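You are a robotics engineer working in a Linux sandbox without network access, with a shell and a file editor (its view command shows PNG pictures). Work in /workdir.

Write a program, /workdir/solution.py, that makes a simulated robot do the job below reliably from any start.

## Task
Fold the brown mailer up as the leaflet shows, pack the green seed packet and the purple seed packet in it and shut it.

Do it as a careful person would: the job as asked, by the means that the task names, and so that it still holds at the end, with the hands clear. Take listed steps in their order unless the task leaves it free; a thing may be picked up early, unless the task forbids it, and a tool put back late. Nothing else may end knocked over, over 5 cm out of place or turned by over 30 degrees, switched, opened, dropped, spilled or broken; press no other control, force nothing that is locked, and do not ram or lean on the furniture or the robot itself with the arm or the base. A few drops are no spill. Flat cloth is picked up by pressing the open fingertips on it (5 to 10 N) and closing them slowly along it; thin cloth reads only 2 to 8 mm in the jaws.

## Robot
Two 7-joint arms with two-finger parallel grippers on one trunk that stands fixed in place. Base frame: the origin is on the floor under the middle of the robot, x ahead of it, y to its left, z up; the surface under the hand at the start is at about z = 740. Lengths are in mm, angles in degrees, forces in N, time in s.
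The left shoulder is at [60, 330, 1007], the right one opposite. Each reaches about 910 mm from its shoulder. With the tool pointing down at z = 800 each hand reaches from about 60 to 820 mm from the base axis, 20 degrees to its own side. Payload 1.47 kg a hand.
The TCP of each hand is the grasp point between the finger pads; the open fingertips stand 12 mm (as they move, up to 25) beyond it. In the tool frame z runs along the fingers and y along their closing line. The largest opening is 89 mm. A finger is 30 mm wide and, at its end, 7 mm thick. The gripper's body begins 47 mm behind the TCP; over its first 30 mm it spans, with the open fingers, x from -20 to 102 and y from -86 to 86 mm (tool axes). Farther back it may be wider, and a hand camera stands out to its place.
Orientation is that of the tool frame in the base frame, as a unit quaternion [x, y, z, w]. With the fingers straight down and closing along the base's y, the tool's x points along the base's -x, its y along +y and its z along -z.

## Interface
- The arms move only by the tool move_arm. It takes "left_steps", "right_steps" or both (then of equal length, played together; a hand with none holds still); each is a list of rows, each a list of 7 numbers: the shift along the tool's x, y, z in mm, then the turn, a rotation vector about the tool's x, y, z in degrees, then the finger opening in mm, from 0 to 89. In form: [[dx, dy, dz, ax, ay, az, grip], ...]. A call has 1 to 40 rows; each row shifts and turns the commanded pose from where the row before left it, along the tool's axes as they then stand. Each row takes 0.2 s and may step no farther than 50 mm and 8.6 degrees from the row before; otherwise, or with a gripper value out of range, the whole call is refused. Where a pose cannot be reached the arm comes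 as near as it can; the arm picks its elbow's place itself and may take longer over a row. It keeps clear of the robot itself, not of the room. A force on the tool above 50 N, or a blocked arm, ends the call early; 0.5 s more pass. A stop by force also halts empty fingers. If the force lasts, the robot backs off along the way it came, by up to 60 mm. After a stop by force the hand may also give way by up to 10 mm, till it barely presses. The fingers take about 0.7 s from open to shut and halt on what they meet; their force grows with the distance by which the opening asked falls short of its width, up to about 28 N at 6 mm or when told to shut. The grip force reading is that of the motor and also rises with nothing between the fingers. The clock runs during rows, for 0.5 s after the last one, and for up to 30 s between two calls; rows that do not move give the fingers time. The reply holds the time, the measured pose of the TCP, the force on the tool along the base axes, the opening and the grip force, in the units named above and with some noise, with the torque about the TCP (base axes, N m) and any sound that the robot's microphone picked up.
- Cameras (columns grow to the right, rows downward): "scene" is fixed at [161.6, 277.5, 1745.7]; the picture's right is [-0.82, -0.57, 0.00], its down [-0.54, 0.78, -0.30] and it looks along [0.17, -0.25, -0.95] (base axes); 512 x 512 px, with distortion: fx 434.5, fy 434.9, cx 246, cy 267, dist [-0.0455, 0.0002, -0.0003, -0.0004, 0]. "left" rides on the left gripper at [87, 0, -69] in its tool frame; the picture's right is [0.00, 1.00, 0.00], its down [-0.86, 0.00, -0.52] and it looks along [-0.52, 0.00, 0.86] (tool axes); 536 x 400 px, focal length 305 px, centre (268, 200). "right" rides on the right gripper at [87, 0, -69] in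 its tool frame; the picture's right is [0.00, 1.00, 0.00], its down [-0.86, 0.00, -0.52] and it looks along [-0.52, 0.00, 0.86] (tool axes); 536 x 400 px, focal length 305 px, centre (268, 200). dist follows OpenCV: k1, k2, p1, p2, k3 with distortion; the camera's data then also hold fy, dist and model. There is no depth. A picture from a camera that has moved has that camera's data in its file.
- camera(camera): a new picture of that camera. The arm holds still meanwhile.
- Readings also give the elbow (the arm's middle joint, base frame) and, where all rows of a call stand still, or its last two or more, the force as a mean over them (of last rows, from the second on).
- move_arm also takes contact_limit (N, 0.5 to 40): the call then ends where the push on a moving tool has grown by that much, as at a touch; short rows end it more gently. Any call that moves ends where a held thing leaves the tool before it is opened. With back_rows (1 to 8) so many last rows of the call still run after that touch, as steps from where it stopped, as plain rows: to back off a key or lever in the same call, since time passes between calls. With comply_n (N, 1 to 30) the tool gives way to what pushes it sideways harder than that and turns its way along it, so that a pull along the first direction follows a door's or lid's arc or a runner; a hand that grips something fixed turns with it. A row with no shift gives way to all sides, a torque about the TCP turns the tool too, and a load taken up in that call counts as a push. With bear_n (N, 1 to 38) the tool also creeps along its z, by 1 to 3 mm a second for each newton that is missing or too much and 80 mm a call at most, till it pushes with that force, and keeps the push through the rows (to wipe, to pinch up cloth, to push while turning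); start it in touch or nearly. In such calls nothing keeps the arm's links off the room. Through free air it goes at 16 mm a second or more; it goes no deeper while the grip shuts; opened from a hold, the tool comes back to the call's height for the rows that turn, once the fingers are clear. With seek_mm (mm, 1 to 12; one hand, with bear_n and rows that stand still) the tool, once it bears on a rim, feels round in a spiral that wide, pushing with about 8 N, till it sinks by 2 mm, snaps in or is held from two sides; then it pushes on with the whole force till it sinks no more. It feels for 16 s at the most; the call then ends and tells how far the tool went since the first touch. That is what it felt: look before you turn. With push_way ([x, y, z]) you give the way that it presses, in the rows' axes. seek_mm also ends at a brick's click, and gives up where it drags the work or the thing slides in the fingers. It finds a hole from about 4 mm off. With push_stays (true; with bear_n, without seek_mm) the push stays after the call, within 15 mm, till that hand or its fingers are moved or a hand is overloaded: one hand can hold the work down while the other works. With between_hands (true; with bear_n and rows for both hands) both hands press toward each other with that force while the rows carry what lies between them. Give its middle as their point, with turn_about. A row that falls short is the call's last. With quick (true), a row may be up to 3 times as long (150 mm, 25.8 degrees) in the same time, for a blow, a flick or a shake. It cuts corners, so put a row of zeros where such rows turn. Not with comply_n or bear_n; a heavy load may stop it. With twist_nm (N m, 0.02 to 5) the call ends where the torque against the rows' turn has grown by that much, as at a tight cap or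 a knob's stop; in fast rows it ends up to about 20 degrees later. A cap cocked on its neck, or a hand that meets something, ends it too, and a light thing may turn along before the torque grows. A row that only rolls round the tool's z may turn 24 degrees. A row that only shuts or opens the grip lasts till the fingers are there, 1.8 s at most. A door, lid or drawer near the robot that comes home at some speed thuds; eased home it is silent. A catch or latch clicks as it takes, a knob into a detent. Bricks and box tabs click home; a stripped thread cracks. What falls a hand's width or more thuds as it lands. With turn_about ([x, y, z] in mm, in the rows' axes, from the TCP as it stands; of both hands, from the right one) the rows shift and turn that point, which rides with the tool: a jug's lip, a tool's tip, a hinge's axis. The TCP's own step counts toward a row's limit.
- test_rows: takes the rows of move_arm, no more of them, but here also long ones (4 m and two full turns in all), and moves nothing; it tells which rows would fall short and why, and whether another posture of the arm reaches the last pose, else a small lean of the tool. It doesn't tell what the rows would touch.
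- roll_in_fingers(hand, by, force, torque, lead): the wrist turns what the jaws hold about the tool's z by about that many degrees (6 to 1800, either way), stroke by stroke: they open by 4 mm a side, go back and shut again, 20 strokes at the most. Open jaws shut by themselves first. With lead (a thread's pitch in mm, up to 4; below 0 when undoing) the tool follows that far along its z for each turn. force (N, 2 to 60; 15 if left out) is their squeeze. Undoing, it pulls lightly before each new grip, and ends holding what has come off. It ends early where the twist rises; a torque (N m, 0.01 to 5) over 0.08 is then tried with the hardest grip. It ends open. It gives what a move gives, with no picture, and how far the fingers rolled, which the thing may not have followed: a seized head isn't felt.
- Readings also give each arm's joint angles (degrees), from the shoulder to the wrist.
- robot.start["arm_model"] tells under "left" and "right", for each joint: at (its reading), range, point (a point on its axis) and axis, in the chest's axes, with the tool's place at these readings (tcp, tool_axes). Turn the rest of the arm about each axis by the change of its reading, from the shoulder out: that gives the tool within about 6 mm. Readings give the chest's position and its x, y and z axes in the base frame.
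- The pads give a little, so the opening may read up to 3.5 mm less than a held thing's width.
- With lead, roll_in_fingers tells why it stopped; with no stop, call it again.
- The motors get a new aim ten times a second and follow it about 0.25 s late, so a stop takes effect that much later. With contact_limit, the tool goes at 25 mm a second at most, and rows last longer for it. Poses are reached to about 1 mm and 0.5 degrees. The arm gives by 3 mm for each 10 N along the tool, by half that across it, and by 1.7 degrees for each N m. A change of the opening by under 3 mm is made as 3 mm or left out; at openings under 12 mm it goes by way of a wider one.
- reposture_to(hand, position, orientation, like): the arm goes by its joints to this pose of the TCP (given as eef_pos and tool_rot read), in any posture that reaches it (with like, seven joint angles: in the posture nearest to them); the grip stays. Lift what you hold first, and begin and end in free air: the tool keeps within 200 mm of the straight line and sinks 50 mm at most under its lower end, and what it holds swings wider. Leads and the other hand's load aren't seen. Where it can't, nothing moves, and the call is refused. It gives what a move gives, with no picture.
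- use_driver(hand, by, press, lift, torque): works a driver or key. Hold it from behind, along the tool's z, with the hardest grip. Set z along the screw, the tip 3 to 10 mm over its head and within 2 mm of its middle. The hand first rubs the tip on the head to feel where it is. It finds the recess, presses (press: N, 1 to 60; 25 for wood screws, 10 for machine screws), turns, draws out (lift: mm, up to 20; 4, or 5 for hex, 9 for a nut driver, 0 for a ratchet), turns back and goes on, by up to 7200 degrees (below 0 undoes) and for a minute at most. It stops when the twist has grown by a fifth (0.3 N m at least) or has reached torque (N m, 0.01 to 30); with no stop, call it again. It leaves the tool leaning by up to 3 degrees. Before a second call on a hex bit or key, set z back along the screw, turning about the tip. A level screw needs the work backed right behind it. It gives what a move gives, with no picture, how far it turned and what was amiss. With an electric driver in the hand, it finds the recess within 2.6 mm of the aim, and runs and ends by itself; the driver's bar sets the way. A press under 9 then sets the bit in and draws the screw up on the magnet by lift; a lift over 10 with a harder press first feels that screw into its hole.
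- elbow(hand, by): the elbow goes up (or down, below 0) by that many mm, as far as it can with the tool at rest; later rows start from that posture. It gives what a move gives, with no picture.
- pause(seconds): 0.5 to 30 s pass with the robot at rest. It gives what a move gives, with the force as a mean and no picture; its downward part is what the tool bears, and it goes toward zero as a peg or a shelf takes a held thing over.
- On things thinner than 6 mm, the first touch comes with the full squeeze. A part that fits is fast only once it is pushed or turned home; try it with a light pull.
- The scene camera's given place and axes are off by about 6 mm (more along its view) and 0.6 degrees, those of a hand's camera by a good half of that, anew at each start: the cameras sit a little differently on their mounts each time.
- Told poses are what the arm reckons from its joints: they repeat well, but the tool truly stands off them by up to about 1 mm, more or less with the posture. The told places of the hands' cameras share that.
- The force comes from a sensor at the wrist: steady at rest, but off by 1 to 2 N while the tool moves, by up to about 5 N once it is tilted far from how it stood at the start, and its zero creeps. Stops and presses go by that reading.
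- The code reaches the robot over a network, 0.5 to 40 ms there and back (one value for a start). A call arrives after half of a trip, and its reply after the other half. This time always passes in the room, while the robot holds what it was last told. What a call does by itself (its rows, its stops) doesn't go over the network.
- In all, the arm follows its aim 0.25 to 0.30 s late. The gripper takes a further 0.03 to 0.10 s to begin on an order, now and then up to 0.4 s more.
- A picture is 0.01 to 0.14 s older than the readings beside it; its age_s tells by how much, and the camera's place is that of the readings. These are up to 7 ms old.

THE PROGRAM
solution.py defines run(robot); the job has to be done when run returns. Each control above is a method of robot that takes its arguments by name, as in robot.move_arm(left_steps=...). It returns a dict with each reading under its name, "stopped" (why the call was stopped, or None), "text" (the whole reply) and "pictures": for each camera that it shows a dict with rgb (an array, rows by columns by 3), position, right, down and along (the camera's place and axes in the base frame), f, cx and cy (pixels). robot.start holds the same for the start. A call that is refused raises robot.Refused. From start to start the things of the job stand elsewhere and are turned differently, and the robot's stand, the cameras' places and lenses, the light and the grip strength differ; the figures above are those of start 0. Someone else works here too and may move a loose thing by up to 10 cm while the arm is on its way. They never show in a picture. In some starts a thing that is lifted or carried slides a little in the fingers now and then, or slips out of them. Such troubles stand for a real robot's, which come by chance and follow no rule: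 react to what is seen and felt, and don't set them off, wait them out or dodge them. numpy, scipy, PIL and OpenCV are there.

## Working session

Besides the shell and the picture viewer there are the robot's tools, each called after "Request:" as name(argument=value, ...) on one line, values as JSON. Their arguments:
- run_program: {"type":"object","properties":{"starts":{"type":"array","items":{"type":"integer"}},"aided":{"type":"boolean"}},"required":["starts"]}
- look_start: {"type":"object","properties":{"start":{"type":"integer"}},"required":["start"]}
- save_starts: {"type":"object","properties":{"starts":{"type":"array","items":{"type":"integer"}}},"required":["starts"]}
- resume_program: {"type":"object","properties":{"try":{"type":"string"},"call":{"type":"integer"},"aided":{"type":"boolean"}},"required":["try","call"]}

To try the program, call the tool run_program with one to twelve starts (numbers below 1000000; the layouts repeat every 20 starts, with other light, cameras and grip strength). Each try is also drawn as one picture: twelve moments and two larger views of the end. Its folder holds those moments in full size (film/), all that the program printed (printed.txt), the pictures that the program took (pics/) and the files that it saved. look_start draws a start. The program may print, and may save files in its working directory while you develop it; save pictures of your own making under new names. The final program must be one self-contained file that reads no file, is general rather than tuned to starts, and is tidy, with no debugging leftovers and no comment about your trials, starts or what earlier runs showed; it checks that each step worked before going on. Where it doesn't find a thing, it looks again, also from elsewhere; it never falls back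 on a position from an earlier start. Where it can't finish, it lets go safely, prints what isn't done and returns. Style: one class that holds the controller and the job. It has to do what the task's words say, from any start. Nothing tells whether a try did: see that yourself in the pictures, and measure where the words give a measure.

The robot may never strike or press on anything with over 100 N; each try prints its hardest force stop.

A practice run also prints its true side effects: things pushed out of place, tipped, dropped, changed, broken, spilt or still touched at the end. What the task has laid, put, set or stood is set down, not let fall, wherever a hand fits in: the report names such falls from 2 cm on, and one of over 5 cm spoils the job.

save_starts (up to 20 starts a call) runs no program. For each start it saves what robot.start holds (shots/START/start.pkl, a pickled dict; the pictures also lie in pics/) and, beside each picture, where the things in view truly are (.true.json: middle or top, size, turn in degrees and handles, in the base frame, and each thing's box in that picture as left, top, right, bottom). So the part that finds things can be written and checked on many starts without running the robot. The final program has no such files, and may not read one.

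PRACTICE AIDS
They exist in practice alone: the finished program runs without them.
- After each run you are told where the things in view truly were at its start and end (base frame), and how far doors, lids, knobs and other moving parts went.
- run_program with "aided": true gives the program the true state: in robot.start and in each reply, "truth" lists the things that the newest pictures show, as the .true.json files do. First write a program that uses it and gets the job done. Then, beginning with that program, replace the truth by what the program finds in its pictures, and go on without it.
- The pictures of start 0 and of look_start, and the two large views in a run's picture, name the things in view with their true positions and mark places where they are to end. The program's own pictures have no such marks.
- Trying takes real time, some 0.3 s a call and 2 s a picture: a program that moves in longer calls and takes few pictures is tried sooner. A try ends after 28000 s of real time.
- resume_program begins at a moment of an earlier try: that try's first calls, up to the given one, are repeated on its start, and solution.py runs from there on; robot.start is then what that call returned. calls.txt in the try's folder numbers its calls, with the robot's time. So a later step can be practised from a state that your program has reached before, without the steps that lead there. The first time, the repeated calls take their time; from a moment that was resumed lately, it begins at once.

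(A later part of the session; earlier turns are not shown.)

```bash
cd /workdir; sed -n '/== 1/,/== 2/p' runs/070_start113/notes.txt | cut -c1-200;  grep -E "^(8[0-9]|9[0-9]|10[0-9]|11[0-9]|12[0-9]) " runs/070_start113/log.txt | cut -c1-170; for r in 113 111 114; do sed -n '/== 5/,/== 6/p' runs/070_start$r/notes.txt | grep -E "^    [0-9]" | cut -c1-220; done
```

```text
== 1 fold the front wall up call 39 t=56 cpu=4
  [39] bring [366.6  72.4  10.6] -> [370.  70.   0.] by ['left', 'right']
  [43] l sees q=0.77 at [366.1  73.2  11.2] err [0.1 1.2 1.2] 
  [71] l sees q=0.96 at [367.2  71.7   4.1] err [-0.8  0.7  0.1] 
  [75] l sees q=0.87 at [364.9  71.8   4.5] err [-3.1  0.8  0.5] 
  [85] r sees q=0.95 at [368.6  70.4   3.9] err [-0.4  0.4 -0.1] 
  [97] lift_edge<<genexpr><fold_front: stopped=stopped in row 3 (left hand): the force on the tool passed its limit at 50 N (the readings are from after the stop); the commanded pose is now the measur
fold the front wall up: stopped in row 3 (left hand): the force on the tool passed its limit at 50 N (the readings are from after the stop); the commanded pose is now the measured one
     after_stop:762 < move:745 < move:2097 < go:775 < lift_edge:1505 < <genexpr>:1477 < fold_front:1477 [97]
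  [105] r sees q=0.97 at [377.5  70.8   4.6] err [ 1.5 -0.2  0.6] FW=0/1
  [111] l sees q=0.92 at [371.3  71.4   5. ] err [-4.7  0.4  1. ] 
  [115] l sees q=0.92 at [370.6  71.4   5.1] err [-5.4  0.4  1.1] 
  [126] r sees q=0.96 at [376.4  70.5   4.5] err [-0.6  0.5  0.5] 
  [153] r sees q=0.94 at [383.5  71.3   5.1] err [1.5 0.3 0.1] FW=87/88
== 2 fold the back wall up call 158 t=228 cpu=7
80 106s bear<hold l [406.4  74.5 761.3] w89.2 F[-3.3  3.1 23.6] | r [ 328.3 -419.2 1071.1] w0.0 F[-0.4 -0.6 -0.3]  
81 107s bear<hold l [406.4  74.5 761.2] w89.2 F[-4.1  3.8 26.2] | r [ 328.3 -419.2 1071.1] w0.0 F[-0.1 -0.3 -0.2]  
83 112s travel<fold_front l [406.5  74.4 761.2] w89.2 F[-3.9  3.5 26.2] | r [297.7  37.2 823.9] w88.8 F[-0.3 -0.2 -0.4]  
84 113s snap<snap<glance<glance<fold_front l [406.6  74.4 761.2] w89.2 F[-4.   3.6 26.2] | r [297.4  36.9 824.1] w88.8 F[-0.3 -0.2 -0.3]  
86 114s lift_edge<<genexpr><fold_front l [406.6  74.4 761.2] w89.2 F[-3.9  3.5 26.1] | r [299.5  35.9 758.9] w88.8 F[-0.6 -0.3 -0.1]  
87 116s lift_edge<<genexpr> l [406.6  74.4 761.2] w89.2 F[-3.8  3.5 26.2] | r [300.6  35.8 754.3] w88.8 F[-0.1 -1.8  2.4]  
88 116s lift_edge<<genexpr> l [406.6  74.4 761.2] w89.2 F[-3.9  3.5 26.2] | r [304.9  35.9 754.2] w88.8 F[-1.8 -0.3  2.8]  
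89 117s lift_edge<<genexpr> l [406.6  74.4 761.2] w89.2 F[-3.6  3.4 26. ] | r [305.5  36.4 754. ] w88.8 F[-4.5 -1.6  3.9]  
90 118s lift_edge<<genexpr> l [406.7  74.3 761.2] w89.2 F[-3.4  3.2 25.9] | r [305.6  36.5 754. ] w89.2 F[-6.4 -0.7  2.8]  
91 119s lift_edge<<genexpr> l [407.   74.3 761.2] w89.2 F[-2.8  3.1 25.5] | r [305.9  36.  753.8] w89.2 F[-9.2 -1.6  4.1]  
92 119s lift_edge<<genexpr> l [407.7  74.2 760.9] w89.2 F[-0.8  2.3 24.6] | r [306.9  35.8 753.8] w89.2 F[-10.4  -2.1   2.9]  
93 120s lift_edge<<genexpr> l [408.4  74.4 761.1] w89.2 F[ 0.3  2.  23.9] | r [307.7  35.6 753.6] w89.2 F[-11.8  -2.9   3.5]  
94 121s lift_edge<<genexpr> l [408.9  74.7 761. ] w89.2 F[ 1.2  1.9 23.4] | r [308.6  35.8 753.8] w89.2 F[-12.6  -2.9   3.6]  
95 122s lift_edge<<genexpr> l [409.   74.7 761. ] w89.2 F[ 1.3  1.9 23.3] | r [308.7  35.8 753.8] w89.2 F[-12.5  -3.    3.7]  
96 122s lift_edge<<genexpr> l [409.6  74.7 761. ] w89.2 F[ 1.9  1.8 23.1] | r [309.2  35.4 753.8] w89.2 F[-12.1  -2.4   1.8]  
97 123s lift_edge<<genexpr><fold_front l [411.8  75.  762. ] w88.8 F[1.1 1.5 4.3] | r [312.8  35.2 761.9] w88.8 F[-0.6 -0.3  0.2] stopped in row 3 (left hand): the force 
98 126s back_off<back_off l [411.5  74.8 761.9] w88.8 F[0.3 1.4 3.2] | r [310.6  35.3 846.9] w88.8 F[-0.3 -0.2 -0.1]  
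99 128s back_off<back_off l [442.7  77.4 834.8] w88.8 F[0.  0.8 1.5] | r [310.5  35.3 846.5] w88.8 F[-0.3 -0.1 -0.1]  
101 131s withdraw<look<fold_front l [ 329.1  419.4 1069.5] w88.8 F[-0.5  0.1  0. ] | r [310.6  35.2 846.5] w88.8 F[-0.2 -0.6 -0.3]  
103 138s travel<look<fold_front l [ 329.   419.5 1069.5] w88.8 F[-0.6  0.2  0. ] | r [361.6  22.8 977.8] w0.0 F[-0.5  0.  -0.3]  
104 139s snap<snap<glance<glance<look<fold_front l [ 329.   419.5 1069.5] w88.8 F[-0.7  0.  -0.1] | r [361.6  22.8 977.7] w0.0 F[-0.5 -0.1 -0.2]  
107 144s withdraw<travel<hover<hold l [ 329.   419.5 1069.4] w88.8 F[-0.8 -0.1  0.1] | r [ 330.  -419.8 1069.8] w0.0 F[-0.7 -0.2 -0.4]  
109 148s travel<hover<hold<fold_front l [415.1  74.3 817.2] w88.8 F[0.3 1.  1.6] | r [ 330.  -419.4 1070. ] w0.0 F[-0.4 -0.4  0. ]  
110 149s snap<snap<glance<glance<hover<hold l [415.1  74.3 817.1] w88.8 F[0.3 0.9 1.4] | r [ 330.  -419.5 1069.9] w0.0 F[-0.3 -0.2  0.1]  
113 152s travel<hover<hold<fold_front l [409.7  75.1 816.8] w88.8 F[0.4 1.  1.6] | r [ 330.  -419.5 1069.9] w0.0 F[-0.4 -0.3  0.1]  
114 153s snap<snap<glance<glance<hover<hold l [409.7  75.  816.8] w88.8 F[0.5 1.  1.7] | r [ 330.  -419.5 1069.9] w0.0 F[-0.2 -0.4  0.1]  
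116 154s hold<fold_front l [409.3  74.6 776.6] w88.8 F[0.2 0.8 1.8] | r [ 330.1 -419.5 1069.9] w0.0 F[-0.3 -0.3  0. ]  
117 155s hold<fold_front l [409.5  74.2 761.9] w88.8 F[0.6 0.9 2.8] | r [ 330.  -419.5 1069.9] w0.0 F[-0.3 -0.3  0.1] stopped in row 6 (left hand): the force on the tool 
118 156s bear<hold l [409.4  74.  761.4] w89.2 F[-2.3  2.9 11.9] | r [ 329.9 -419.5 1070. ] w0.0 F[-0.3 -0.4  0. ]  
119 157s bear<hold l [409.2  74.2 761.2] w89.2 F[-3.9  3.2 19.9] | r [ 329.7 -419.5 1070.1] w0.0 F[-0.3 -0.3 -0.1]  
120 158s bear<hold l [409.2  74.2 761.1] w89.2 F[-5.5  4.6 25.7] | r [ 329.6 -419.5 1070.1] w0.0 F[-0.4 -0.2  0.1]  
121 158s bear<hold l [409.2  74.1 761.1] w89.2 F[-3.4  3.3 24.4] | r [ 329.7 -419.5 1070.1] w0.0 F[-0.2 -0.5  0.1]  
123 163s travel<fold_front l [409.3  74.1 761.1] w89.2 F[-3.2  2.8 24. ] | r [302.3  35.8 824.4] w88.8 F[-0.1 -0.4 -0.4]  
124 166s straighten<travel<fold_front l [409.3  74.  761.1] w89.2 F[-3.2  3.  24.1] | r [303.   35.5 823.7] w88.8 F[-0.8 -0.4  0. ]  
125 167s snap<snap<glance<glance<fold_front l [409.3  74.  761.1] w89.2 F[-3.1  3.2 24.1] | r [303.1  35.5 824.2] w88.8 F[-0.9 -0.4 -0.1]  
127 169s lift_edge<<genexpr><fold_front l [409.3  74.  761.1] w89.2 F[-3.1  3.1 23.9] | r [307.6  34.6 759.1] w88.8 F[-0.6 -0.2 -0.4]  
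128 170s lift_edge<<genexpr> l [409.4  74.  761.1] w89.2 F[-3.   3.2 23.9] | r [308.2  35.  754.3] w88.8 F[0.2 0.  1. ]  
129 171s bear<lift_edge l [409.4  74.  761.1] w89.2 F[-2.9  3.  24. ] | r [308.1  35.1 754.1] w88.8 F[ 0.1 -0.4  2. ]  
    397 before tcp[ -16.1 -188.3   72.5] aim[ -16.  -189.    72.2] w60.1/60.0 G0.0 F[0. 0. 0.] T[ 7.6 -7.1 -4. ] BW=85.9 FW=89.9 RFE=95.3 RIW=1.5 RR=34.3 RW=49.0 RWi=1.4
    399 caught tcp[-15.6 -66.4  79.8] aim[-16.  -66.7  79.1] w48.7/48.2 G0.3 F[-0.6 -1.7  1.2] T[ 15.1 -12.   -3. ]
    400 crease tcp[-16.2 -70.7  82.3] aim[-16.  -71.1  81.6] w39.3/39.6 G0.1 F[-0.6 -0.6  1.1] T[  6.9 -15.7  -6. ]
    401 crease tcp[-15.7 -74.9  82. ] aim[-16.  -75.4  81.9] w31.3/31.0 G1.0 F[-0.4  0.3  1.9] T[10.4 -7.8 -3. ]
    402 crease tcp[-15.8 -73.2  80.9] aim[-16.  -73.4  80.3] w27.9/29.9 G0.4 F[ 0.7 -0.8  0.6] T[  4.7 -10.   -5. ]
    403 crease tcp[-15.8 -71.6  79.3] aim[-16.  -71.9  78.6] w27.5/30.0 G0.1 F[ 0.4 -1.6  2.1] T[ -3.2 -12.3   0. ]
    404 crease tcp[-15.9 -69.8  76.9] aim[-16.  -70.8  76.4] w30.4/30.2 G0.1 F[0.2 0.1 2. ] T[ 6.1 -4.5 -1. ]
    405 crease tcp[-15.7 -70.3  74.6] aim[-16.  -70.8  73.4] w30.9/30.2 G0.6 F[-0.6  0.1  3.2] T[ 9.2 -9.7  0. ]
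    407 roll tcp[-16.2 -66.3  73.9] aim[-16.  -67.   73.8] w34.9/35.0 G0.2 F[ 0.1 -0.   1.9] T[  1.8 -12.9  -2. ]
    408 roll tcp[-15.4 -62.4  71.3] aim[-16.  -63.2  71.4] w39.9/39.7 G0.5 F[-0.6  0.8  1.7] T[  8.8 -11.1   1. ]
    409 roll tcp[-15.5 -61.1  66.8] aim[-16.  -61.   66.4] w39.9/41.6 G1.1 F[-0.8 -0.1  2. ] T[ 0.1 -2.2  2. ]
    410 roll tcp[-15.4 -59.5  60.3] aim[-16.  -60.4  59.6] w39.9/40.5 G0.5 F[0.8 1.2 1.6] T[ 1.8 -7.  -1. ]
    411 roll tcp[-15.9 -61.1  51.7] aim[-16.  -62.4  51.9] w38.0/38.2 G0.9 F[0.7 2.  1.5] T[ 2.3 -7.9  0. ]
    412 roll tcp[-15.8 -65.2  46.6] aim[-16.  -66.5  46.4] w31.3/31.4 G0.3 F[0.2 2.  0.9] T[ 2.3 -7.9  3. ]
    413 roll tcp[-15.8 -68.4  46.3] aim[-16.  -70.4  45.1] w26.9/23.3 G6.9 F[-0.2  4.1  4.1] T[16.1 -5.6  1. ]
    414 roll tcp[-15.7 -70.8  47. ] aim[-16.  -73.1  43.8] w20.4/17.7 G6.6 F[-2.9  5.9  9.4] T[21.2 11.3 11. ]
    360 before tcp[-14.9 188.5  72.3] aim[-16.  189.   72.2] w60.5/60.0 G0.2 F[0. 0. 0.] T[-0.5  2.2  1. ] BW=85.9 FW=90.0 LFE=95.0 LIW=1.5 LR=34.4 LW=49.0 LWi=1.4
    362 caught tcp[-15.1  66.8  80.2] aim[-16.   66.7  79.1] w49.3/48.2 G0.6 F[0.7 1.4 1.6] T[-4.7 10.4 -2. ]
    363 crease tcp[-15.7  70.7  82.3] aim[-16.   71.1  81.6] w39.2/39.6 G0.1 F[0.4 1.1 1.3] T[-4.   9.6 -2. ]
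    364 crease tcp[-15.4  75.6  82.8] aim[-16.   75.4  81.9] w29.2/31.0 G0.8 F[ 0.9 -0.2  1.5] T[-0.2  5.   1. ]
    365 crease tcp[-15.2  73.5  81.4] aim[-16.   73.4  80.3] w28.8/29.9 G0.2 F[ 0.3 -0.2  1.9] T[-3.5  7.5  1. ]
    366 crease tcp[-15.2  71.9  79.7] aim[-16.   71.9  78.6] w28.8/30.0 G0.3 F[-0.5 -0.4  1.6] T[-5.4  9.8 -4. ]
    367 crease tcp[-15.3  71.3  77.8] aim[-16.   70.8  76.4] w28.8/30.2 G0.0 F[-0.2 -0.3  3. ] T[0.8 8.4 0. ]
    368 crease tcp[-15.1  71.3  75.9] aim[-16.   70.8  73.4] w28.8/30.2 G0.6 F[0.3 0.1 3.9] T[-2.9  6.7  1. ]
    370 roll tcp[-15.3  67.1  75.1] aim[-16.   67.   73.8] w35.3/35.0 G0.4 F[ 0.3 -0.   2.1] T[-4.3  6.8  1. ]
    371 roll tcp[-15.4  62.5  71.8] aim[-16.   63.2  71.4] w40.0/39.7 G0.2 F[-0.6 -0.5  1.9] T[-5.3 11.2 -1. ]
    372 roll tcp[-14.8  60.7  68.2] aim[-16.   61.   66.4] w40.0/41.6 G0.9 F[ 0.1 -0.3  2.6] T[-5.2  4.8  2. ]
    373 roll tcp[-14.9  60.3  61. ] aim[-16.   60.4  59.6] w40.3/40.5 G0.8 F[ 1.6 -1.   2.2] T[-8.8  4.4  4. ]
    374 roll tcp[-14.9  61.9  52.7] aim[-16.   62.4  51.9] w37.4/38.2 G0.6 F[ 0.4 -1.3  1.6] T[-1.9  2.3  2. ]
    375 roll tcp[-15.3  65.9  47.1] aim[-16.   66.5  46.4] w31.7/31.4 G1.0 F[-0.2 -1.8  0.5] T[-0.4 10.   1. ]
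    376 roll tcp[-14.9  68.7  46.6] aim[-16.   70.4  45.1] w26.3/23.3 G6.8 F[-0.7 -4.2  2.7] T[-18.9   2.6   3. ]
    377 roll tcp[-14.8  70.6  47.1] aim[-16.   73.1  43.8] w19.4/17.7 G9.0 F[-2.6 -5.5  7.2] T[-39.3   5.3  -2. ]
    399 before tcp[ -15.7 -188.9   72.1] aim[ -16.  -189.    72.2] w60.4/60.0 G0.0 F[0. 0. 0.] T[-8.   8.1  1. ] BW=86.8 FW=90.0 RFE=95.0 RIW=1.5 RR=34.3 RW=49.1 RWi=1.4
    401 caught tcp[-15.2 -67.3  80. ] aim[-16.  -66.7  79.1] w49.6/48.2 G0.1 F[ 0.2 -1.2  1. ] T[-5.3  7.3  2. ]
    402 crease tcp[-15.7 -71.1  82.4] aim[-16.  -71.1  81.6] w39.6/39.6 G0.0 F[-0.3 -0.4  1.1] T[-10.1   5.8   0. ]
    403 crease tcp[-15.3 -75.5  82.6] aim[-16.  -75.4  81.9] w30.8/31.0 G1.2 F[-0.3  0.3  1.5] T[-2.1  5.7 -2. ]
    404 crease tcp[-15.3 -73.1  80.9] aim[-16.  -73.4  80.3] w30.0/29.9 G0.1 F[ 0.4 -0.2  1.7] T[-2.   3.5 -2. ]
    405 crease tcp[-15.6 -71.9  79.3] aim[-16.  -71.9  78.6] w30.0/30.0 G0.2 F[-0.5  0.2  1.7] T[-7.7  1.4 -1. ]
    406 crease tcp[-14.9 -70.7  77.1] aim[-16.  -70.8  76.4] w30.0/30.2 G0.1 F[-0.5  0.2  1.6] T[-3.7  2.5 -1. ]
    407 crease tcp[-14.9 -70.9  74.6] aim[-16.  -70.8  73.4] w30.4/30.2 G0.6 F[-0.8 -0.1  3.6] T[-0.8  7.6  1. ]
    409 roll tcp[-15.4 -66.9  74.4] aim[-16.  -67.   73.8] w35.2/35.0 G0.3 F[-0.4 -0.3  2. ] T[-0.6  3.1 -1. ]
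    410 roll tcp[-15.2 -62.8  72.3] aim[-16.  -63.2  71.4] w39.6/39.7 G0.4 F[-1.   0.2  1.7] T[-2.7  0.8  0. ]
    411 roll tcp[-14.8 -61.3  67.6] aim[-16.  -61.   66.4] w42.8/41.6 G0.8 F[-0.4  0.2  2.1] T[-3.3  3.9  0. ]
    412 roll tcp[-15.  -59.6  59.8] aim[-16.  -60.4  59.6] w40.0/40.5 G0.8 F[-0.6  1.1  1.9] T[-6.4  3.3 -1. ]
    413 roll tcp[-14.9 -62.   53.2] aim[-16.  -62.4  51.9] w37.2/38.2 G0.7 F[-0.2  1.2  1.6] T[-4.1  1.1 -1. ]
    414 roll tcp[-15.6 -65.6  46.6] aim[-16.  -66.5  46.4] w31.6/31.4 G0.5 F[-0.6  1.4  0.9] T[-4.6  2.  -1. ]
    415 roll tcp[-15.1 -68.1  46.7] aim[-16.  -70.4  45.1] w26.4/23.3 G5.1 F[-1.1  3.6  2.6] T[10.8 -0.8 -4. ]
    416 roll tcp[-14.8 -71.   46.7] aim[-16.  -73.1  43.8] w22.0/17.7 G7.9 F[-2.1  5.6  7.1] T[22.1 13.7 -4. ]
```

```bash
cd /workdir; ls; wc -l src/*; cat src/a_geometry.py
```

```text
dev
pics
runs
shots
solution.py
src
start0
  289 src/a_geometry.py
  319 src/b_poses.py
  309 src/c_motion.py
  282 src/d2_finding.py
  166 src/d_vision.py
  626 src/e_job.py
 1991 total
"""Folds a roll-end mailer from its flat blank, packs two seed packets in it and shuts it.

Lengths are in mm, angles in degrees, forces in N. A hand pose is a tuple (TCP, tool axes,
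finger opening). The mailer frame has its origin on the table under the middle of the base
panel, with u toward the lid, v to the left and z up; a place is its (x, y, yaw) on the table.
"""
import re
from contextlib import suppress

import cv2
import numpy as np
from scipy.optimize import minimize
from scipy.spatial.transform import Rotation

SIGN = {'left': 1, 'right': -1}
OTHER = {'left': 'right', 'right': 'left'}
COLOURS = ('green', 'purple')
X, Y, Z = np.eye(3)


# ------------------------------------------------------------------------------- geometry

def vec(*values):
    return np.array(values, float)


def sind(angle):
    return np.sin(np.radians(angle))


def cosd(angle):
    return np.cos(np.radians(angle))


def unit(v):
    return v / np.maximum(np.linalg.norm(v, axis=-1, keepdims=True), 1e-9)


def dot(a, b):
    return (a * b).sum(-1)


def wrap(angle):
    return (angle + 180) % 360 - 180


def bearing(v):
    return np.degrees(np.arctan2(v[..., 1], v[..., 0]))


def turn(axis, angle):
    """Rotation matrix about a unit axis, or a stack of them for an array of angles."""
    x, y, z = axis
    cross = np.array([[0, -z, y], [z, 0, -x], [-y, x, 0]], float)
    angle = np.asarray(angle, float)[..., None, None]
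    return np.eye(3) + sind(angle) * cross + (1 - cosd(angle)) * (cross @ cross)


def turn_between(a, b):
    """Rotation vector, in the axes a, that leads from the axes a to the axes b."""
    return Rotation.from_matrix(a.T @ b).as_rotvec(degrees=True)


def between(start, goal, count):
    """Poses in equal steps from start (left out) to goal, all with the goal's opening."""
    twist = turn_between(start[1], goal[1])
    return [(start[0] + k * (goal[0] - start[0]),
             start[1] @ Rotation.from_rotvec(k * twist, degrees=True).as_matrix(), goal[2])
            for k in np.arange(1, count + 1) / count]


def steps_between(start, goal, step, sweep):
    """How many steps of at most that many mm and degrees lead from one pose to another."""
    return int(max(np.linalg.norm(goal[0] - start[0]) / step,
                   np.linalg.norm(turn_between(start[1], goal[1])) / sweep) - 1e-6) + 1


def rows_through(poses):
    """The rows of move_arm that lead from the first pose through the others."""
    return [[*map(float, a[1].T @ (b[0] - a[0])), *map(float, turn_between(a[1], b[1])), float(b[2])]
            for a, b in zip(poses, poses[1:])]


def grid(*axes):
    return np.stack(np.meshgrid(*axes, indexing='ij'), -1).reshape(-1, len(axes)).astype(float)


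def spread(points, places):
    """Mailer-frame points as they lie at each of the places, z counted from the table."""
    places = np.atleast_2d(places)
    return points @ turn(Z, -places[:, 2]) + (places * (1, 1, 0))[:, None]


def apart(places, place):
    """How far places lie from another, a degree counting as much as 2.5 mm."""
    return np.linalg.norm((places - place) * (1, 1, 2.5), axis=-1)


def sample(image, pixels, outside=0):
    """Interpolated values of an image at an array of (column, row) points."""
    flat = pixels.reshape(-1, 2).astype(np.float32)
    padded = np.pad(flat, ((0, 1000 - len(flat) % 1000), (0, 0))).reshape(-1, 1000, 2)
    values = cv2.remap(image, padded, None, cv2.INTER_LINEAR, borderValue=outside)
    return values.reshape(-1)[:len(flat)].reshape(pixels.shape[:-1])


# ----------------------------------------------------------------------------- the mailer

def cut_pattern():
    """Panels of the blank: name -> (parent, point on the hinge, hinge axis, flat outline)."""
    def mirrored(half):
        return half + [(u, -v) for u, v in half[::-1]]

    panels = {
        'base': (None, (0, 0), X, mirrored([(-49, 78.5), (49, 78.5)])),
        'front wall': ('base', (-49, 0), Y,
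                       mirrored([(-49, 75), (-109, 75), (-109, 10.5), (-101.5, 7.5), (-99, 2)])),
        'back wall': ('base', (49, 0), -Y, mirrored([(49, 75), (110, 75)])),
        'lid': ('back wall', (110, 0), -Y, mirrored([(110, 67), (204.5, 67)])),
        'flap': ('lid', (204.5, 0), -Y,
                 mirrored([(204.5, 62), (239, 62), (248, 59), (254.5, 51.5), (257.5, 42)])),
    }
    ear = [(52, 75), (52, 115), (55, 119), (91.5, 119), (106.5, 93), (107, 75)]
    wing = [(113, 67), (113.5, 77), (119.5, 90), (133, 104.5), (151, 118), (178.5, 118), (197, 67)]
    for side, s in SIGN.items():
        for name, parent, hinge, outline in (
                ('front ear', 'front wall', 75, [(-u, v) for u, v in ear]),
                ('back ear', 'back wall', 75, ear),
                ('wall', 'base', 78.5, [(-50, 78.5), (50, 78.5), (50, 139.5), (-50, 139.5)]),
                ('rim', side + ' wall', 139.5, [(-46, 139.5), (46, 139.5), (46, 146), (-46, 146)]),
                ('inner wall', side + ' rim', 146, [(-46, 146), (46, 146), (43, 204), (-43, 204)]),
                ('wing', 'lid', 67, wing)):
            panels[f'{side} {name}'] = (parent, (0, s * hinge), s * X, [(u, s * v) for u, v in outline])
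    return panels


CARD = 3.0
PANELS = cut_pattern()
NAMES = list(PANELS)
PANEL_CORNERS = [np.array([(u, v, z) for u, v in outline for z in (0, CARD)]) for *_, outline in PANELS.values()]
PLAN_CORNER = vec(-115, -210)
PACKET = vec(80, 52, 18)
LATCHED = 74  # a side whose tab is not in its slot springs back far below this angle
TUCKED = 68  # and a lid whose flap is not inside the box, below this


def draw_plan():
    """The flat blank as a 1 mm map of panel numbers, -1 beside the card."""
    plan = np.full((420, 380), -1, np.int32)
    for number, (*_, outline) in enumerate(PANELS.values()):
        cv2.fillPoly(plan, [np.round(outline - PLAN_CORNER).astype(np.int32)], number)
    return plan


PLAN = draw_plan()


def panel_at(flat):
    column, row = np.moveaxis(np.round(flat[..., :2] - PLAN_CORNER), -1, 0)
    return PLAN[np.clip(row, 0, 419).astype(int), np.clip(column, 0, 379).astype(int)]


def outline_samples():
    """Points along all panels' edges: panel number, flat point, outward normal, flutes showing."""
    found = []
    for number, (*_, outline) in enumerate(PANELS.values()):
        corners = np.c_[outline, np.full(len(outline), CARD / 2)]
        way_round = np.sign(cv2.contourArea(np.float32(outline), True))
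        for a, b in zip(corners, np.roll(corners, -1, 0)):
            count = max(1, round(np.linalg.norm(b - a) / 5))
            normal = way_round * np.cross(unit(b - a), Z)
            found += [(number, a + (b - a) * (k + 0.5) / count, normal) for k in range(count)]
    numbers, points, normals = map(np.array, zip(*found))
    return numbers, points, normals, (panel_at(points + 1.6 * normals) < 0) & (np.abs(normals[:, 0]) > 0.7)


def face_samples(spacing):
    """Points all over the panels: panel number, flat point."""
    points = grid(np.arange(-105, 260, spacing), np.arange(-200, 205, spacing), [CARD / 2])
    numbers = panel_at(points)
    return numbers[numbers >= 0], points[numbers >= 0]


EDGE_PANEL, EDGE_POINT, EDGE_NORMAL, EDGE_FLUTED = outline_samples()
FACE_PANEL, FACE_POINT = face_samples(16)


def folded(angles):
    """Rotations and shifts that take each panel from the flat blank to the given fold angles."""
    rotations, shifts = [np.eye(3)], [np.zeros(3)]
    for name in NAMES[1:]:
        parent, hinge, axis, _ = PANELS[name]
        rotation, shift = rotations[NAMES.index(parent)], shifts[NAMES.index(parent)]
        bend, hinge = turn(axis, angles.get(name, 0)), vec(*hinge, CARD / 2)
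        rotations.append(rotation @ bend)
        shifts.append(rotation @ (hinge - bend @ hinge) + shift)
    return np.array(rotations), np.array(shifts)


def carried(shape, numbers, flat_points):
    rotations, shifts = shape
    return np.einsum('nij,nj->ni', rotations[numbers], flat_points) + shifts[numbers]


def mailer_points(shape):
    return np.vstack([carried(shape, EDGE_PANEL[::2], EDGE_POINT[::2]), carried(shape, FACE_PANEL, FACE_POINT)])


def hanging_on(name):
    """Numbers of a panel and of all that are hinged to it further out."""
    return [NAMES.index(name)] + [n for child in NAMES if PANELS[child][0] == name for n in hanging_on(child)]


def card_depth(shape, eye, rays):
    """How far each ray runs from the eye till it meets card; infinite where it meets none."""
    rotations, shifts = shape
    origin = np.einsum('kji,kj->ki', rotations, eye - shifts)[:, None]
    rays = rays @ rotations
    depth = (CARD / 2 - origin[..., 2]) / (rays[..., 2] + 1e-9)
    hit = panel_at(origin + depth[..., None] * rays) == np.arange(len(NAMES))[:, None]
    return np.where(hit & (depth > 0), depth, np.inf).min(0)


# ------------------------------------------------------------------------------- the hand

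CAMERA_AT = vec(87, 0, -69)
CAMERA_AXES = np.array([Y, (-cosd(31), 0, -sind(31)), (-sind(31), 0, cosd(31))])
LINK_RADII = vec(58, 45, 45, 48, 50, 50, 42, 60, 65, 68, 68)  # of the balls that stand for an arm
CORNERS = grid((-1, 1), (-1, 1), (-1, 1))
SKIN = np.array([p for p in grid((-1, 0, 1), (-1, 0, 1), (-1, -0.5, 0, 0.5, 1)) if abs(p).max() == 1])


def reach(opening):
    """How far the fingertips stand beyond the TCP."""
    return np.sqrt(55 ** 2 - (opening / 2 - 9) ** 2) - 30


def hand_boxes(pose):
    """The hand at a pose as boxes (middles, half sizes, axes); the last is the camera."""
    def bar(start, end, half_x, half_y):
        along = vec(0, *end) - vec(0, *start)
        axes = np.column_stack([X, np.cross(unit(along), X), unit(along)])
        return vec(0, *start) + along / 2, (half_x, half_y, np.linalg.norm(along) / 2), axes

    position, axes, opening = pose
    tip, half, square = reach(opening), opening / 2, np.eye(3)
    knuckle_y = np.interp(opening, (0, 45, 89), (46, 65, 79))
    knuckle_z = np.interp(opening, (0, 45, 89), (-38, -50, -68))
    boxes = []
    for s in (-1, 1):
        boxes += [((0, s * (half + 3), tip - 20), (15.5, 3, 20), square),
                  ((0, s * (half + 6), tip - 26), (15.5, 6, 18), square),
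                  bar((s * (half + 9), tip - 44), (s * (half + 28), tip - 63), 15, 7),
                  bar((s * (half + 9), tip - 44), (s * 20, -76), 14, 6),
                  bar((s * (half + 24), tip - 61), (s * (knuckle_y + 3), knuckle_z), 7, 6),
                  bar((s * knuckle_y, knuckle_z + 4), (s * 40, -88), 7, 6)]
    boxes += [((4, 0, -70), (25, 50, 23), square), ((1, 0, -122), (35, 48, 30), square),
              ((-46, 0, -101), (13, 17, 22), square), ((0, 0, -215), (38, 38, 65), square),
              ((55, 0, -110), (6, 6, 29), turn(Y, 59)), ((88, 0, -84), (15, 15, 15), turn(Y, -31))]
    middles, sizes, turns = (np.array(part, float) for part in zip(*boxes))
    return position + middles @ axes.T, sizes, axes @ turns


def box_points(boxes, pattern=SKIN):
    middles, sizes, axes = boxes
    return (middles[:, None] + (pattern * sizes[:, None]) @ axes.transpose(0, 2, 1)).reshape(-1, 3)


def box_distances(boxes, points):
    """Distance of each point from the nearest box; below zero inside one."""
    middles, sizes, axes = boxes
    beyond = np.abs((points.reshape(-1, 3) - middles[:, None]) @ axes) - sizes[:, None]
    distances = np.linalg.norm(np.maximum(beyond, 0), axis=-1) + np.minimum(beyond.max(-1), 0)
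    return distances.min(0).reshape(points.shape[:-1])


def arm_room(boxes, links, other_boxes, other_links):
    """Room between each arm's links and the other arm with its hand."""
    gaps = (np.linalg.norm(links[..., None, :] - other_links[..., None, :, :], axis=-1) - LINK_RADII).min(-1)
    return (np.min([gaps, box_distances(boxes, other_links), box_distances(other_boxes, links)], 0) - LINK_RADII).min(-1)


def box_depth(boxes, eye, rays, margin):
    """How far each ray runs from the eye till it meets one of the boxes, grown by a margin."""
    middles, sizes, axes = boxes
    origin, rays = (eye - middles[:, None]) @ axes, rays @ axes + 1e-9
    a, b = (-sizes[:, None] - margin - origin) / rays, (sizes[:, None] + margin - origin) / rays
    enter, leave = np.minimum(a, b).max(-1), np.maximum(a, b).min(-1)
    return np.where((enter < leave) & (enter > 0), enter, np.inf).min(0)
```

```bash
cd /workdir; cat src/b_poses.py
```

```text
# ------------------------------------------------------------------------------ hand poses

def down(azimuth):
    """Tool axes with the fingers straight down and the camera on the side of the azimuth."""
    return turn(Z, azimuth) @ np.diag([1.0, -1.0, -1.0])


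def lean(azimuth, tilt):
    """Rotation that leans the hand's body toward the azimuth."""
    return turn((-sind(azimuth), cosd(azimuth), 0), tilt)


def tips_at(point, axes, opening=0, toward=None, out=0):
    """Pose with the middle of the fingertips at a point.

    With toward, it is the tip of the finger that lies that way, out mm behind its pad.
    """
    aside = 0 if toward is None else (opening / 2 + out) * np.sign(axes[:, 1] @ toward)
    return vec(*point) - axes @ vec(0, aside, reach(opening)), axes, opening


def lowest_tip(pose):
    """The middle of the lowest edge of the fingertips."""
    position, axes, opening = pose
    corners = position + grid((-15, 15), (-opening / 2 - 5, opening / 2 + 5), [reach(opening)]) @ axes.T
    return corners[corners[:, 2] < corners[:, 2].min() + 2].mean(0)


def pressing(point, axes, opening):
    return vec(*point) - lowest_tip((np.zeros(3), axes, opening)), axes, opening


def moved(pose, shift):
    return pose[0] + shift, pose[1], pose[2]


def opened(pose, opening):
    return pose[0], pose[1], opening


def swung(pose, pivot, rotation):
    return pivot + rotation @ (pose[0] - pivot), rotation @ pose[1], pose[2]


def looking(eye, target, azimuth, opening=0):
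    """Pose whose camera looks from eye at target, the picture's top toward the azimuth."""
    along = unit(vec(*target) - eye)
    right = unit(np.cross(along, (cosd(azimuth), sind(azimuth), 0)))
    axes = np.array([right, np.cross(along, right), along]).T @ CAMERA_AXES
    return vec(*eye) - axes @ CAMERA_AT, axes, opening


# Poses in the mailer frame. s is +1 for the left hand or side and -1 for the right.

BASE_HOLD = pressing((42, 0, CARD), lean(0, 41) @ down(0), 89)
FRONT_HINGE = vec(-49, 0, CARD / 2)
FRONT_RETREAT = vec(-35, 0, 45)


def wall_pinch(s, full=False):
    """In a full box the fingers stay above the packets."""
    return tips_at((-49, 40 * s, 47 if full else 28), lean(90 * s, 15) @ down(90 * s))


def slide_hold(s):
    return pressing((0, 105 * s, CARD), down(0), 0)


def back_hold(s):
    return pressing((84, 45 * s, CARD), lean(90 * s, 20) @ lean(0, 25) @ down(0), 0)


def side_hold(s):
    return pressing((0, 172 * s, CARD), lean(90 * s, 12) @ down(90 * s), 60)


def rim_hold(s):
    return tips_at((-5, 86.5 * s, 62), lean(90 * s, 20) @ down(90 * s), 60)


def front_bite(s):
    """One pad against the edge of the flat front wall."""
    return tips_at((-109, 30 * s, 0), lean(180, 2.5) @ down(-90 * s), 89, -X)


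def front_push(s, angle):
    """One finger driving the front wall over: first by its edge, then on its face."""
    axes = lean(180, 20) @ down(-90 * s)
    along, under = vec(-cosd(angle), 0, sind(angle)), vec(-sind(angle), 0, -cosd(angle))
    hinge = FRONT_HINGE + Y * np.interp(angle, (60, 120), (30 * s, 0))
    if angle < 70:
        return tips_at(hinge + 60 * along + CARD / 2 * under + 12 * axes[:, 2], axes, 50, -X)
    return tips_at(hinge + 47 * along + CARD / 2 * under, axes, 24, -X)


def base_raised(pinch, angle):
    """The pinch on the front wall, with the base swung up about the back wall's crease."""
    shift = 98 * vec(1 - cosd(angle), 0, sind(angle))
    return moved(swung(pinch, FRONT_HINGE, turn(Y, 0.4 * angle)), shift)


def back_push(s, angle):
    """Shut fingers driving the back wall over: by the wing while the lid is in the way."""
    axes = lean(0, 20) @ down(90 * s)
    along, under = vec(cosd(angle), 0, sind(angle)), vec(sind(angle), 0, -cosd(angle))
    hinge = vec(49, s * np.interp(angle, (110, 130), (95, 0)), CARD / 2) + CARD / 2 * under
    if angle < 72:
        return tips_at(hinge + 143 * along + 20 * axes[:, 2], axes, 0, -X, 12)
    radius = np.interp(angle, (110, 135), (123, 47))
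    return tips_at(hinge + radius * along, axes, 0, -X, np.interp(angle, (72, 110), (12, 6)))


def back_entry(s, angle):
    """The way in under the wing."""
    return [moved(back_push(s, angle), shift) for shift in ((14, 55 * s, 10), (14, 0, 0))]


def back_retreat(s):
    return [moved(back_push(s, 135), shift) for shift in ((0, 0, 0), (50, 20 * s, 20), (105, 60 * s, 45))]


def back_righting(s):
    """From above, behind the wing, and on till the back wall stands upright."""
    behind = moved(back_push(s, 72), 14 * X)
    return [moved(behind, 50 * Z), behind, back_push(s, 85), back_push(s, 104)]


def flap_follower(angle, radius):
    """Where a fingertip 30 mm wide is while it swings a flap about an upright crease.

    Returns its distances in from the panel that bears the flap and out from the crease.
    """
    corner = -15 if angle <= 90 else 15
    return (radius * sind(angle) - CARD / 2 * cosd(angle) + corner,
            radius * cosd(angle) + CARD / 2 * sind(angle))


def ear_push(s, end, angle):
    """end is -1 for the front ear and +1 for the back ear."""
    inward, out = flap_follower(angle, 34 if angle <= 90 else np.interp(angle, (135, 155), (20, 30)))
    return tips_at((end * (49 - inward), s * (79.2 + out), 10), lean(90 * s, 45) @ down(180))


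def ear_entry(s, end, angle):
    return moved(ear_push(s, end, angle), (0, 25 * s, 70))


def wing_push(s, angle, lid):
    inward, out = flap_follower(angle, 34)
    give = -5 * cosd(angle) * (angle > 15) - 40 * sind(lid)
    return tips_at((49 - inward + give, s * (70.4 + out), 102), lean(90 * s, 55) @ down(180))


def side_pose(s, v, z, tilt, opening):
    """The tip of the inner finger at (v, z) in the cross-section of a side wall."""
    return tips_at((-16, s * v, z), lean(90 * s, tilt) @ down(180), opening, -s * Y, 3)


def side_sweep(s):
    """Shut fingers go under the inner wall, stand the side up and tip the inner wall inward."""
    way = ((220, 26), (187, 26), (177, 48), (152.5, 80.5), (117, 99.5), (82, 97), (67, 89), (57.5, 82), (51.5, 74.5))
    return [side_pose(s, v, z, 45, 0) for v, z in way]


def side_backed(s, v, z, tilt):
    """The inner finger at (v, z), with the outer one against the upright wall."""
    room = 80.5 - v
    return side_pose(s, v, z, tilt, (room / cosd(tilt) if tilt > 0 else room * cosd(tilt) - (64 - z) * sind(tilt)) - 3)


def side_catch(s):
    """The open fingers stand the sprung side up again, the inner one passing over it."""
    way = ((150, 72, 32, 60), (100, 72, 32, 60), (70, 72, 28, 60), (48, 70, 24, 60), (35, 70, 24, 52))
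    return [side_pose(s, *point) for point in way] + [side_backed(s, 33, 68, 22)]


def rim_crease(s):
    """Pressed close to the rim, the side bends at the rim's outer crease alone."""
    way = ((41, 68, 22), (49, 66, 22), (49, 62, 17), (48.5, 59, 14), (48, 56, 12), (48, 53, 12))
    return [side_backed(s, *point) for point in way]


def side_roll(s):
    """The inner finger rolls the inner wall down over the ears."""
    way = ((43, 53, 9), (38, 50, 6), (36, 44, 3), (38, 35, -2), (42.5, 26, -5), (50.5, 20, -6), (58, 19, -5),
           (63, 18, -4))
    return [side_backed(s, *point) for point in way]


def side_clamp(s):
    return [tips_at((-16, s * v, 18), lean(90 * s, tilt) @ down(180)) for v, tilt in ((73.5, -3.5), (75, 0))]


def over_rim(s):
    return [tips_at((-18, 74 * s, 94), down(azimuth * s)) for azimuth in (110, 90, 60, 140)]


def upright(angle):
    """Direction in the lid's cross-section, leaning from the vertical toward the front."""
    return vec(-sind(angle), 0, cosd(angle))


LID_HINGE = vec(49, 0, 62.5)
LID_LENGTH = 94.5


def flap_pinch(s, lid, tilt, opening=0):
    point = LID_HINGE + LID_LENGTH * upright(lid) + 22 * upright(tilt) + 5 * s * Y
    return tips_at(point, lean(180, tilt) @ down(90 * s), opening)


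def lid_push(lid):
    """Shut fingers behind the lid."""
    u, _, z = LID_HINGE + 80 * upright(lid) + CARD / 2 * upright(lid - 90)
    return tips_at((max(u, 50.5 - LID_LENGTH * sind(lid)) + 15.5, 0, z), down(0))


def lid_lift(lid, flap):
    """Shut fingers in front of the flap's end."""
    return tips_at(LID_HINGE + LID_LENGTH * upright(lid) + 53 * upright(lid + flap) - vec(15, 0, 20), down(0))


def tuck_grip(s, lid, flap, tilt, radius=35, slack=0):
    """One fingertip on the flap and the other on the lid, so that the opening sets the bend."""
    point = LID_HINGE + LID_LENGTH * upright(lid) + radius * upright(lid + flap) \
        + CARD / 2 * upright(lid + flap - 90)
    normal = upright(lid - 90)
    opening = (CARD / 2 - (point - LID_HINGE) @ normal) / (upright(tilt - 90) @ normal)
    point = point + slack / 2 * upright(tilt + 90) + 5 * s * Y
    return tips_at(point, lean(180, tilt) @ down(90 * s), min(89, opening + slack), -X)


def tuck_way(s, lid=0):
    """The flap is bent past the square, so that its end comes down inside the front wall."""
    way = ((33, 76, -14), (37, 89, -5), (42, 102, 3), (47, 113, 10), (53, 117, 15), (59, 116, 18),
           (64, 112, 20, 32))
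    return [tuck_grip(s, *point) for point in way if point[0] > min(lid, 50) - 3]


def lid_press(s, lid, radius, tilt):
    """The back finger on the lid, the front finger clear of the front wall."""
    point = LID_HINGE + radius * upright(lid) + CARD / 2 * upright(lid - 90) + 5 * s * Y
    return tips_at(point, lean(180, tilt) @ down(90 * s), 75, X)


def lid_way(s):
    way = ((66, 50, 20), (70, 55, 14), (76, 65, 7), (83, 75, 0), (88, 80, 0))
    return [lid_press(s, *point) for point in way]


def packet_grip(x, y, yaw, bottom, opening):
    """Fingers on the long sides of a packet; the hand leans toward its camera, clear of the lid."""
    position, axes, _ = tips_at((x, y, bottom + 7), lean(yaw, 15) @ down(yaw), PACKET[1])
    return position, axes, opening


def needs(step, s):
    """What a step asks of the mailer's place, done by the hand on the side s.

    Returns that hand's strokes, each with the pose of the hand that holds meanwhile, and the
    points under which there has to be table.
    """
    pinch, base = wall_pinch(-s, step == 'wing'), [(-40, -60), (-40, 60), (45, -60), (45, 60)]
    wing = [moved(wing_push(s, 0, 0), (14, 40 * s, 10)), wing_push(s, 165, 0)]
    if step == 'front':
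        push = [moved(front_bite(s), 70 * Z), front_bite(s)] + [front_push(s, a) for a in (15, 90, 150)]
        push.append(moved(front_push(s, 65), FRONT_RETREAT))
        return [(push, BASE_HOLD)], base + [(-120, 15 * s), (-120, 45 * s)]
    if step == 'back':
        swing = [base_raised(wall_pinch(s), a) for a in (0, 50, 100)]
        push = back_entry(s, 20) + [back_push(s, a) for a in (70, 110, 145)] + back_retreat(s)[1:]
        return ([(swing, back_hold(-s)), (swing[:1], side_hold(-s)), (push, side_hold(-s))],
                base + [(-35, -175 * s), (35, -175 * s)])
    if step == 'ears':
        return [([ear_entry(s, end, -50), ear_push(s, end, -50), ear_push(s, end, 165)], pinch)
                for end in (-1, 1)], base
    if step == 'side':
        sweep = side_sweep(s)
        strokes = ([moved(sweep[0], 60 * Z), sweep[0], sweep[4], sweep[-1]],
                   side_catch(s)[::2] + side_roll(s)[2::3], back_righting(s)[::3])
        return [(stroke, pinch) for stroke in strokes], base
    if step == 'wing':
        return [(wing, pinch)], base
    if step == 'lid':
        crease = [moved(flap_pinch(s, 0, 0, 40), 50 * Z), flap_pinch(s, -90, 30)]
        push = [moved(lid_push(-42), (12, 0, 70)), lid_push(70)]
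        tuck = [tuck_grip(s, 30, 62, -20), tuck_way(s)[-1], lid_way(s)[-1]]
        return [(stroke, rim_hold(-s)) for stroke in (wing, crease, push, tuck)], base
    carry = [packet_grip(0, v, 180, z, 52) for v, z in ((165 * s, 25), (-12, 82), (0, CARD))]
    return [(carry, None)], base


# ------------------------------------------------------------------------- map of the table

CELL = 5
MAP_CORNER = vec(0, -800)
MAP_POINTS = (grid(np.arange(200), np.arange(320)) * CELL + MAP_CORNER).reshape(200, 320, 2)


def map_value(image, points):
    cells = np.round((points[..., :2] - MAP_CORNER) / CELL).astype(int)
    return image[np.clip(cells[..., 0], 0, image.shape[0] - 1), np.clip(cells[..., 1], 0, image.shape[1] - 1)]


def map_of(points):
    image = np.zeros(MAP_POINTS.shape[:2], np.uint8)
    cells = np.round((points[..., :2].reshape(-1, 2) - MAP_CORNER) / CELL).astype(int)
    image[tuple(np.clip(cells, 0, np.array(image.shape) - 1).T)] = 1
    return image > 0


def distance_to(mask):
    return CELL * cv2.distanceTransform(np.uint8(~mask), cv2.DIST_L2, 5)


def packet_points(place):
    return spread(grid(np.linspace(-40, 40, 17), np.linspace(-26, 26, 11), [PACKET[2]]), place)[0]
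```

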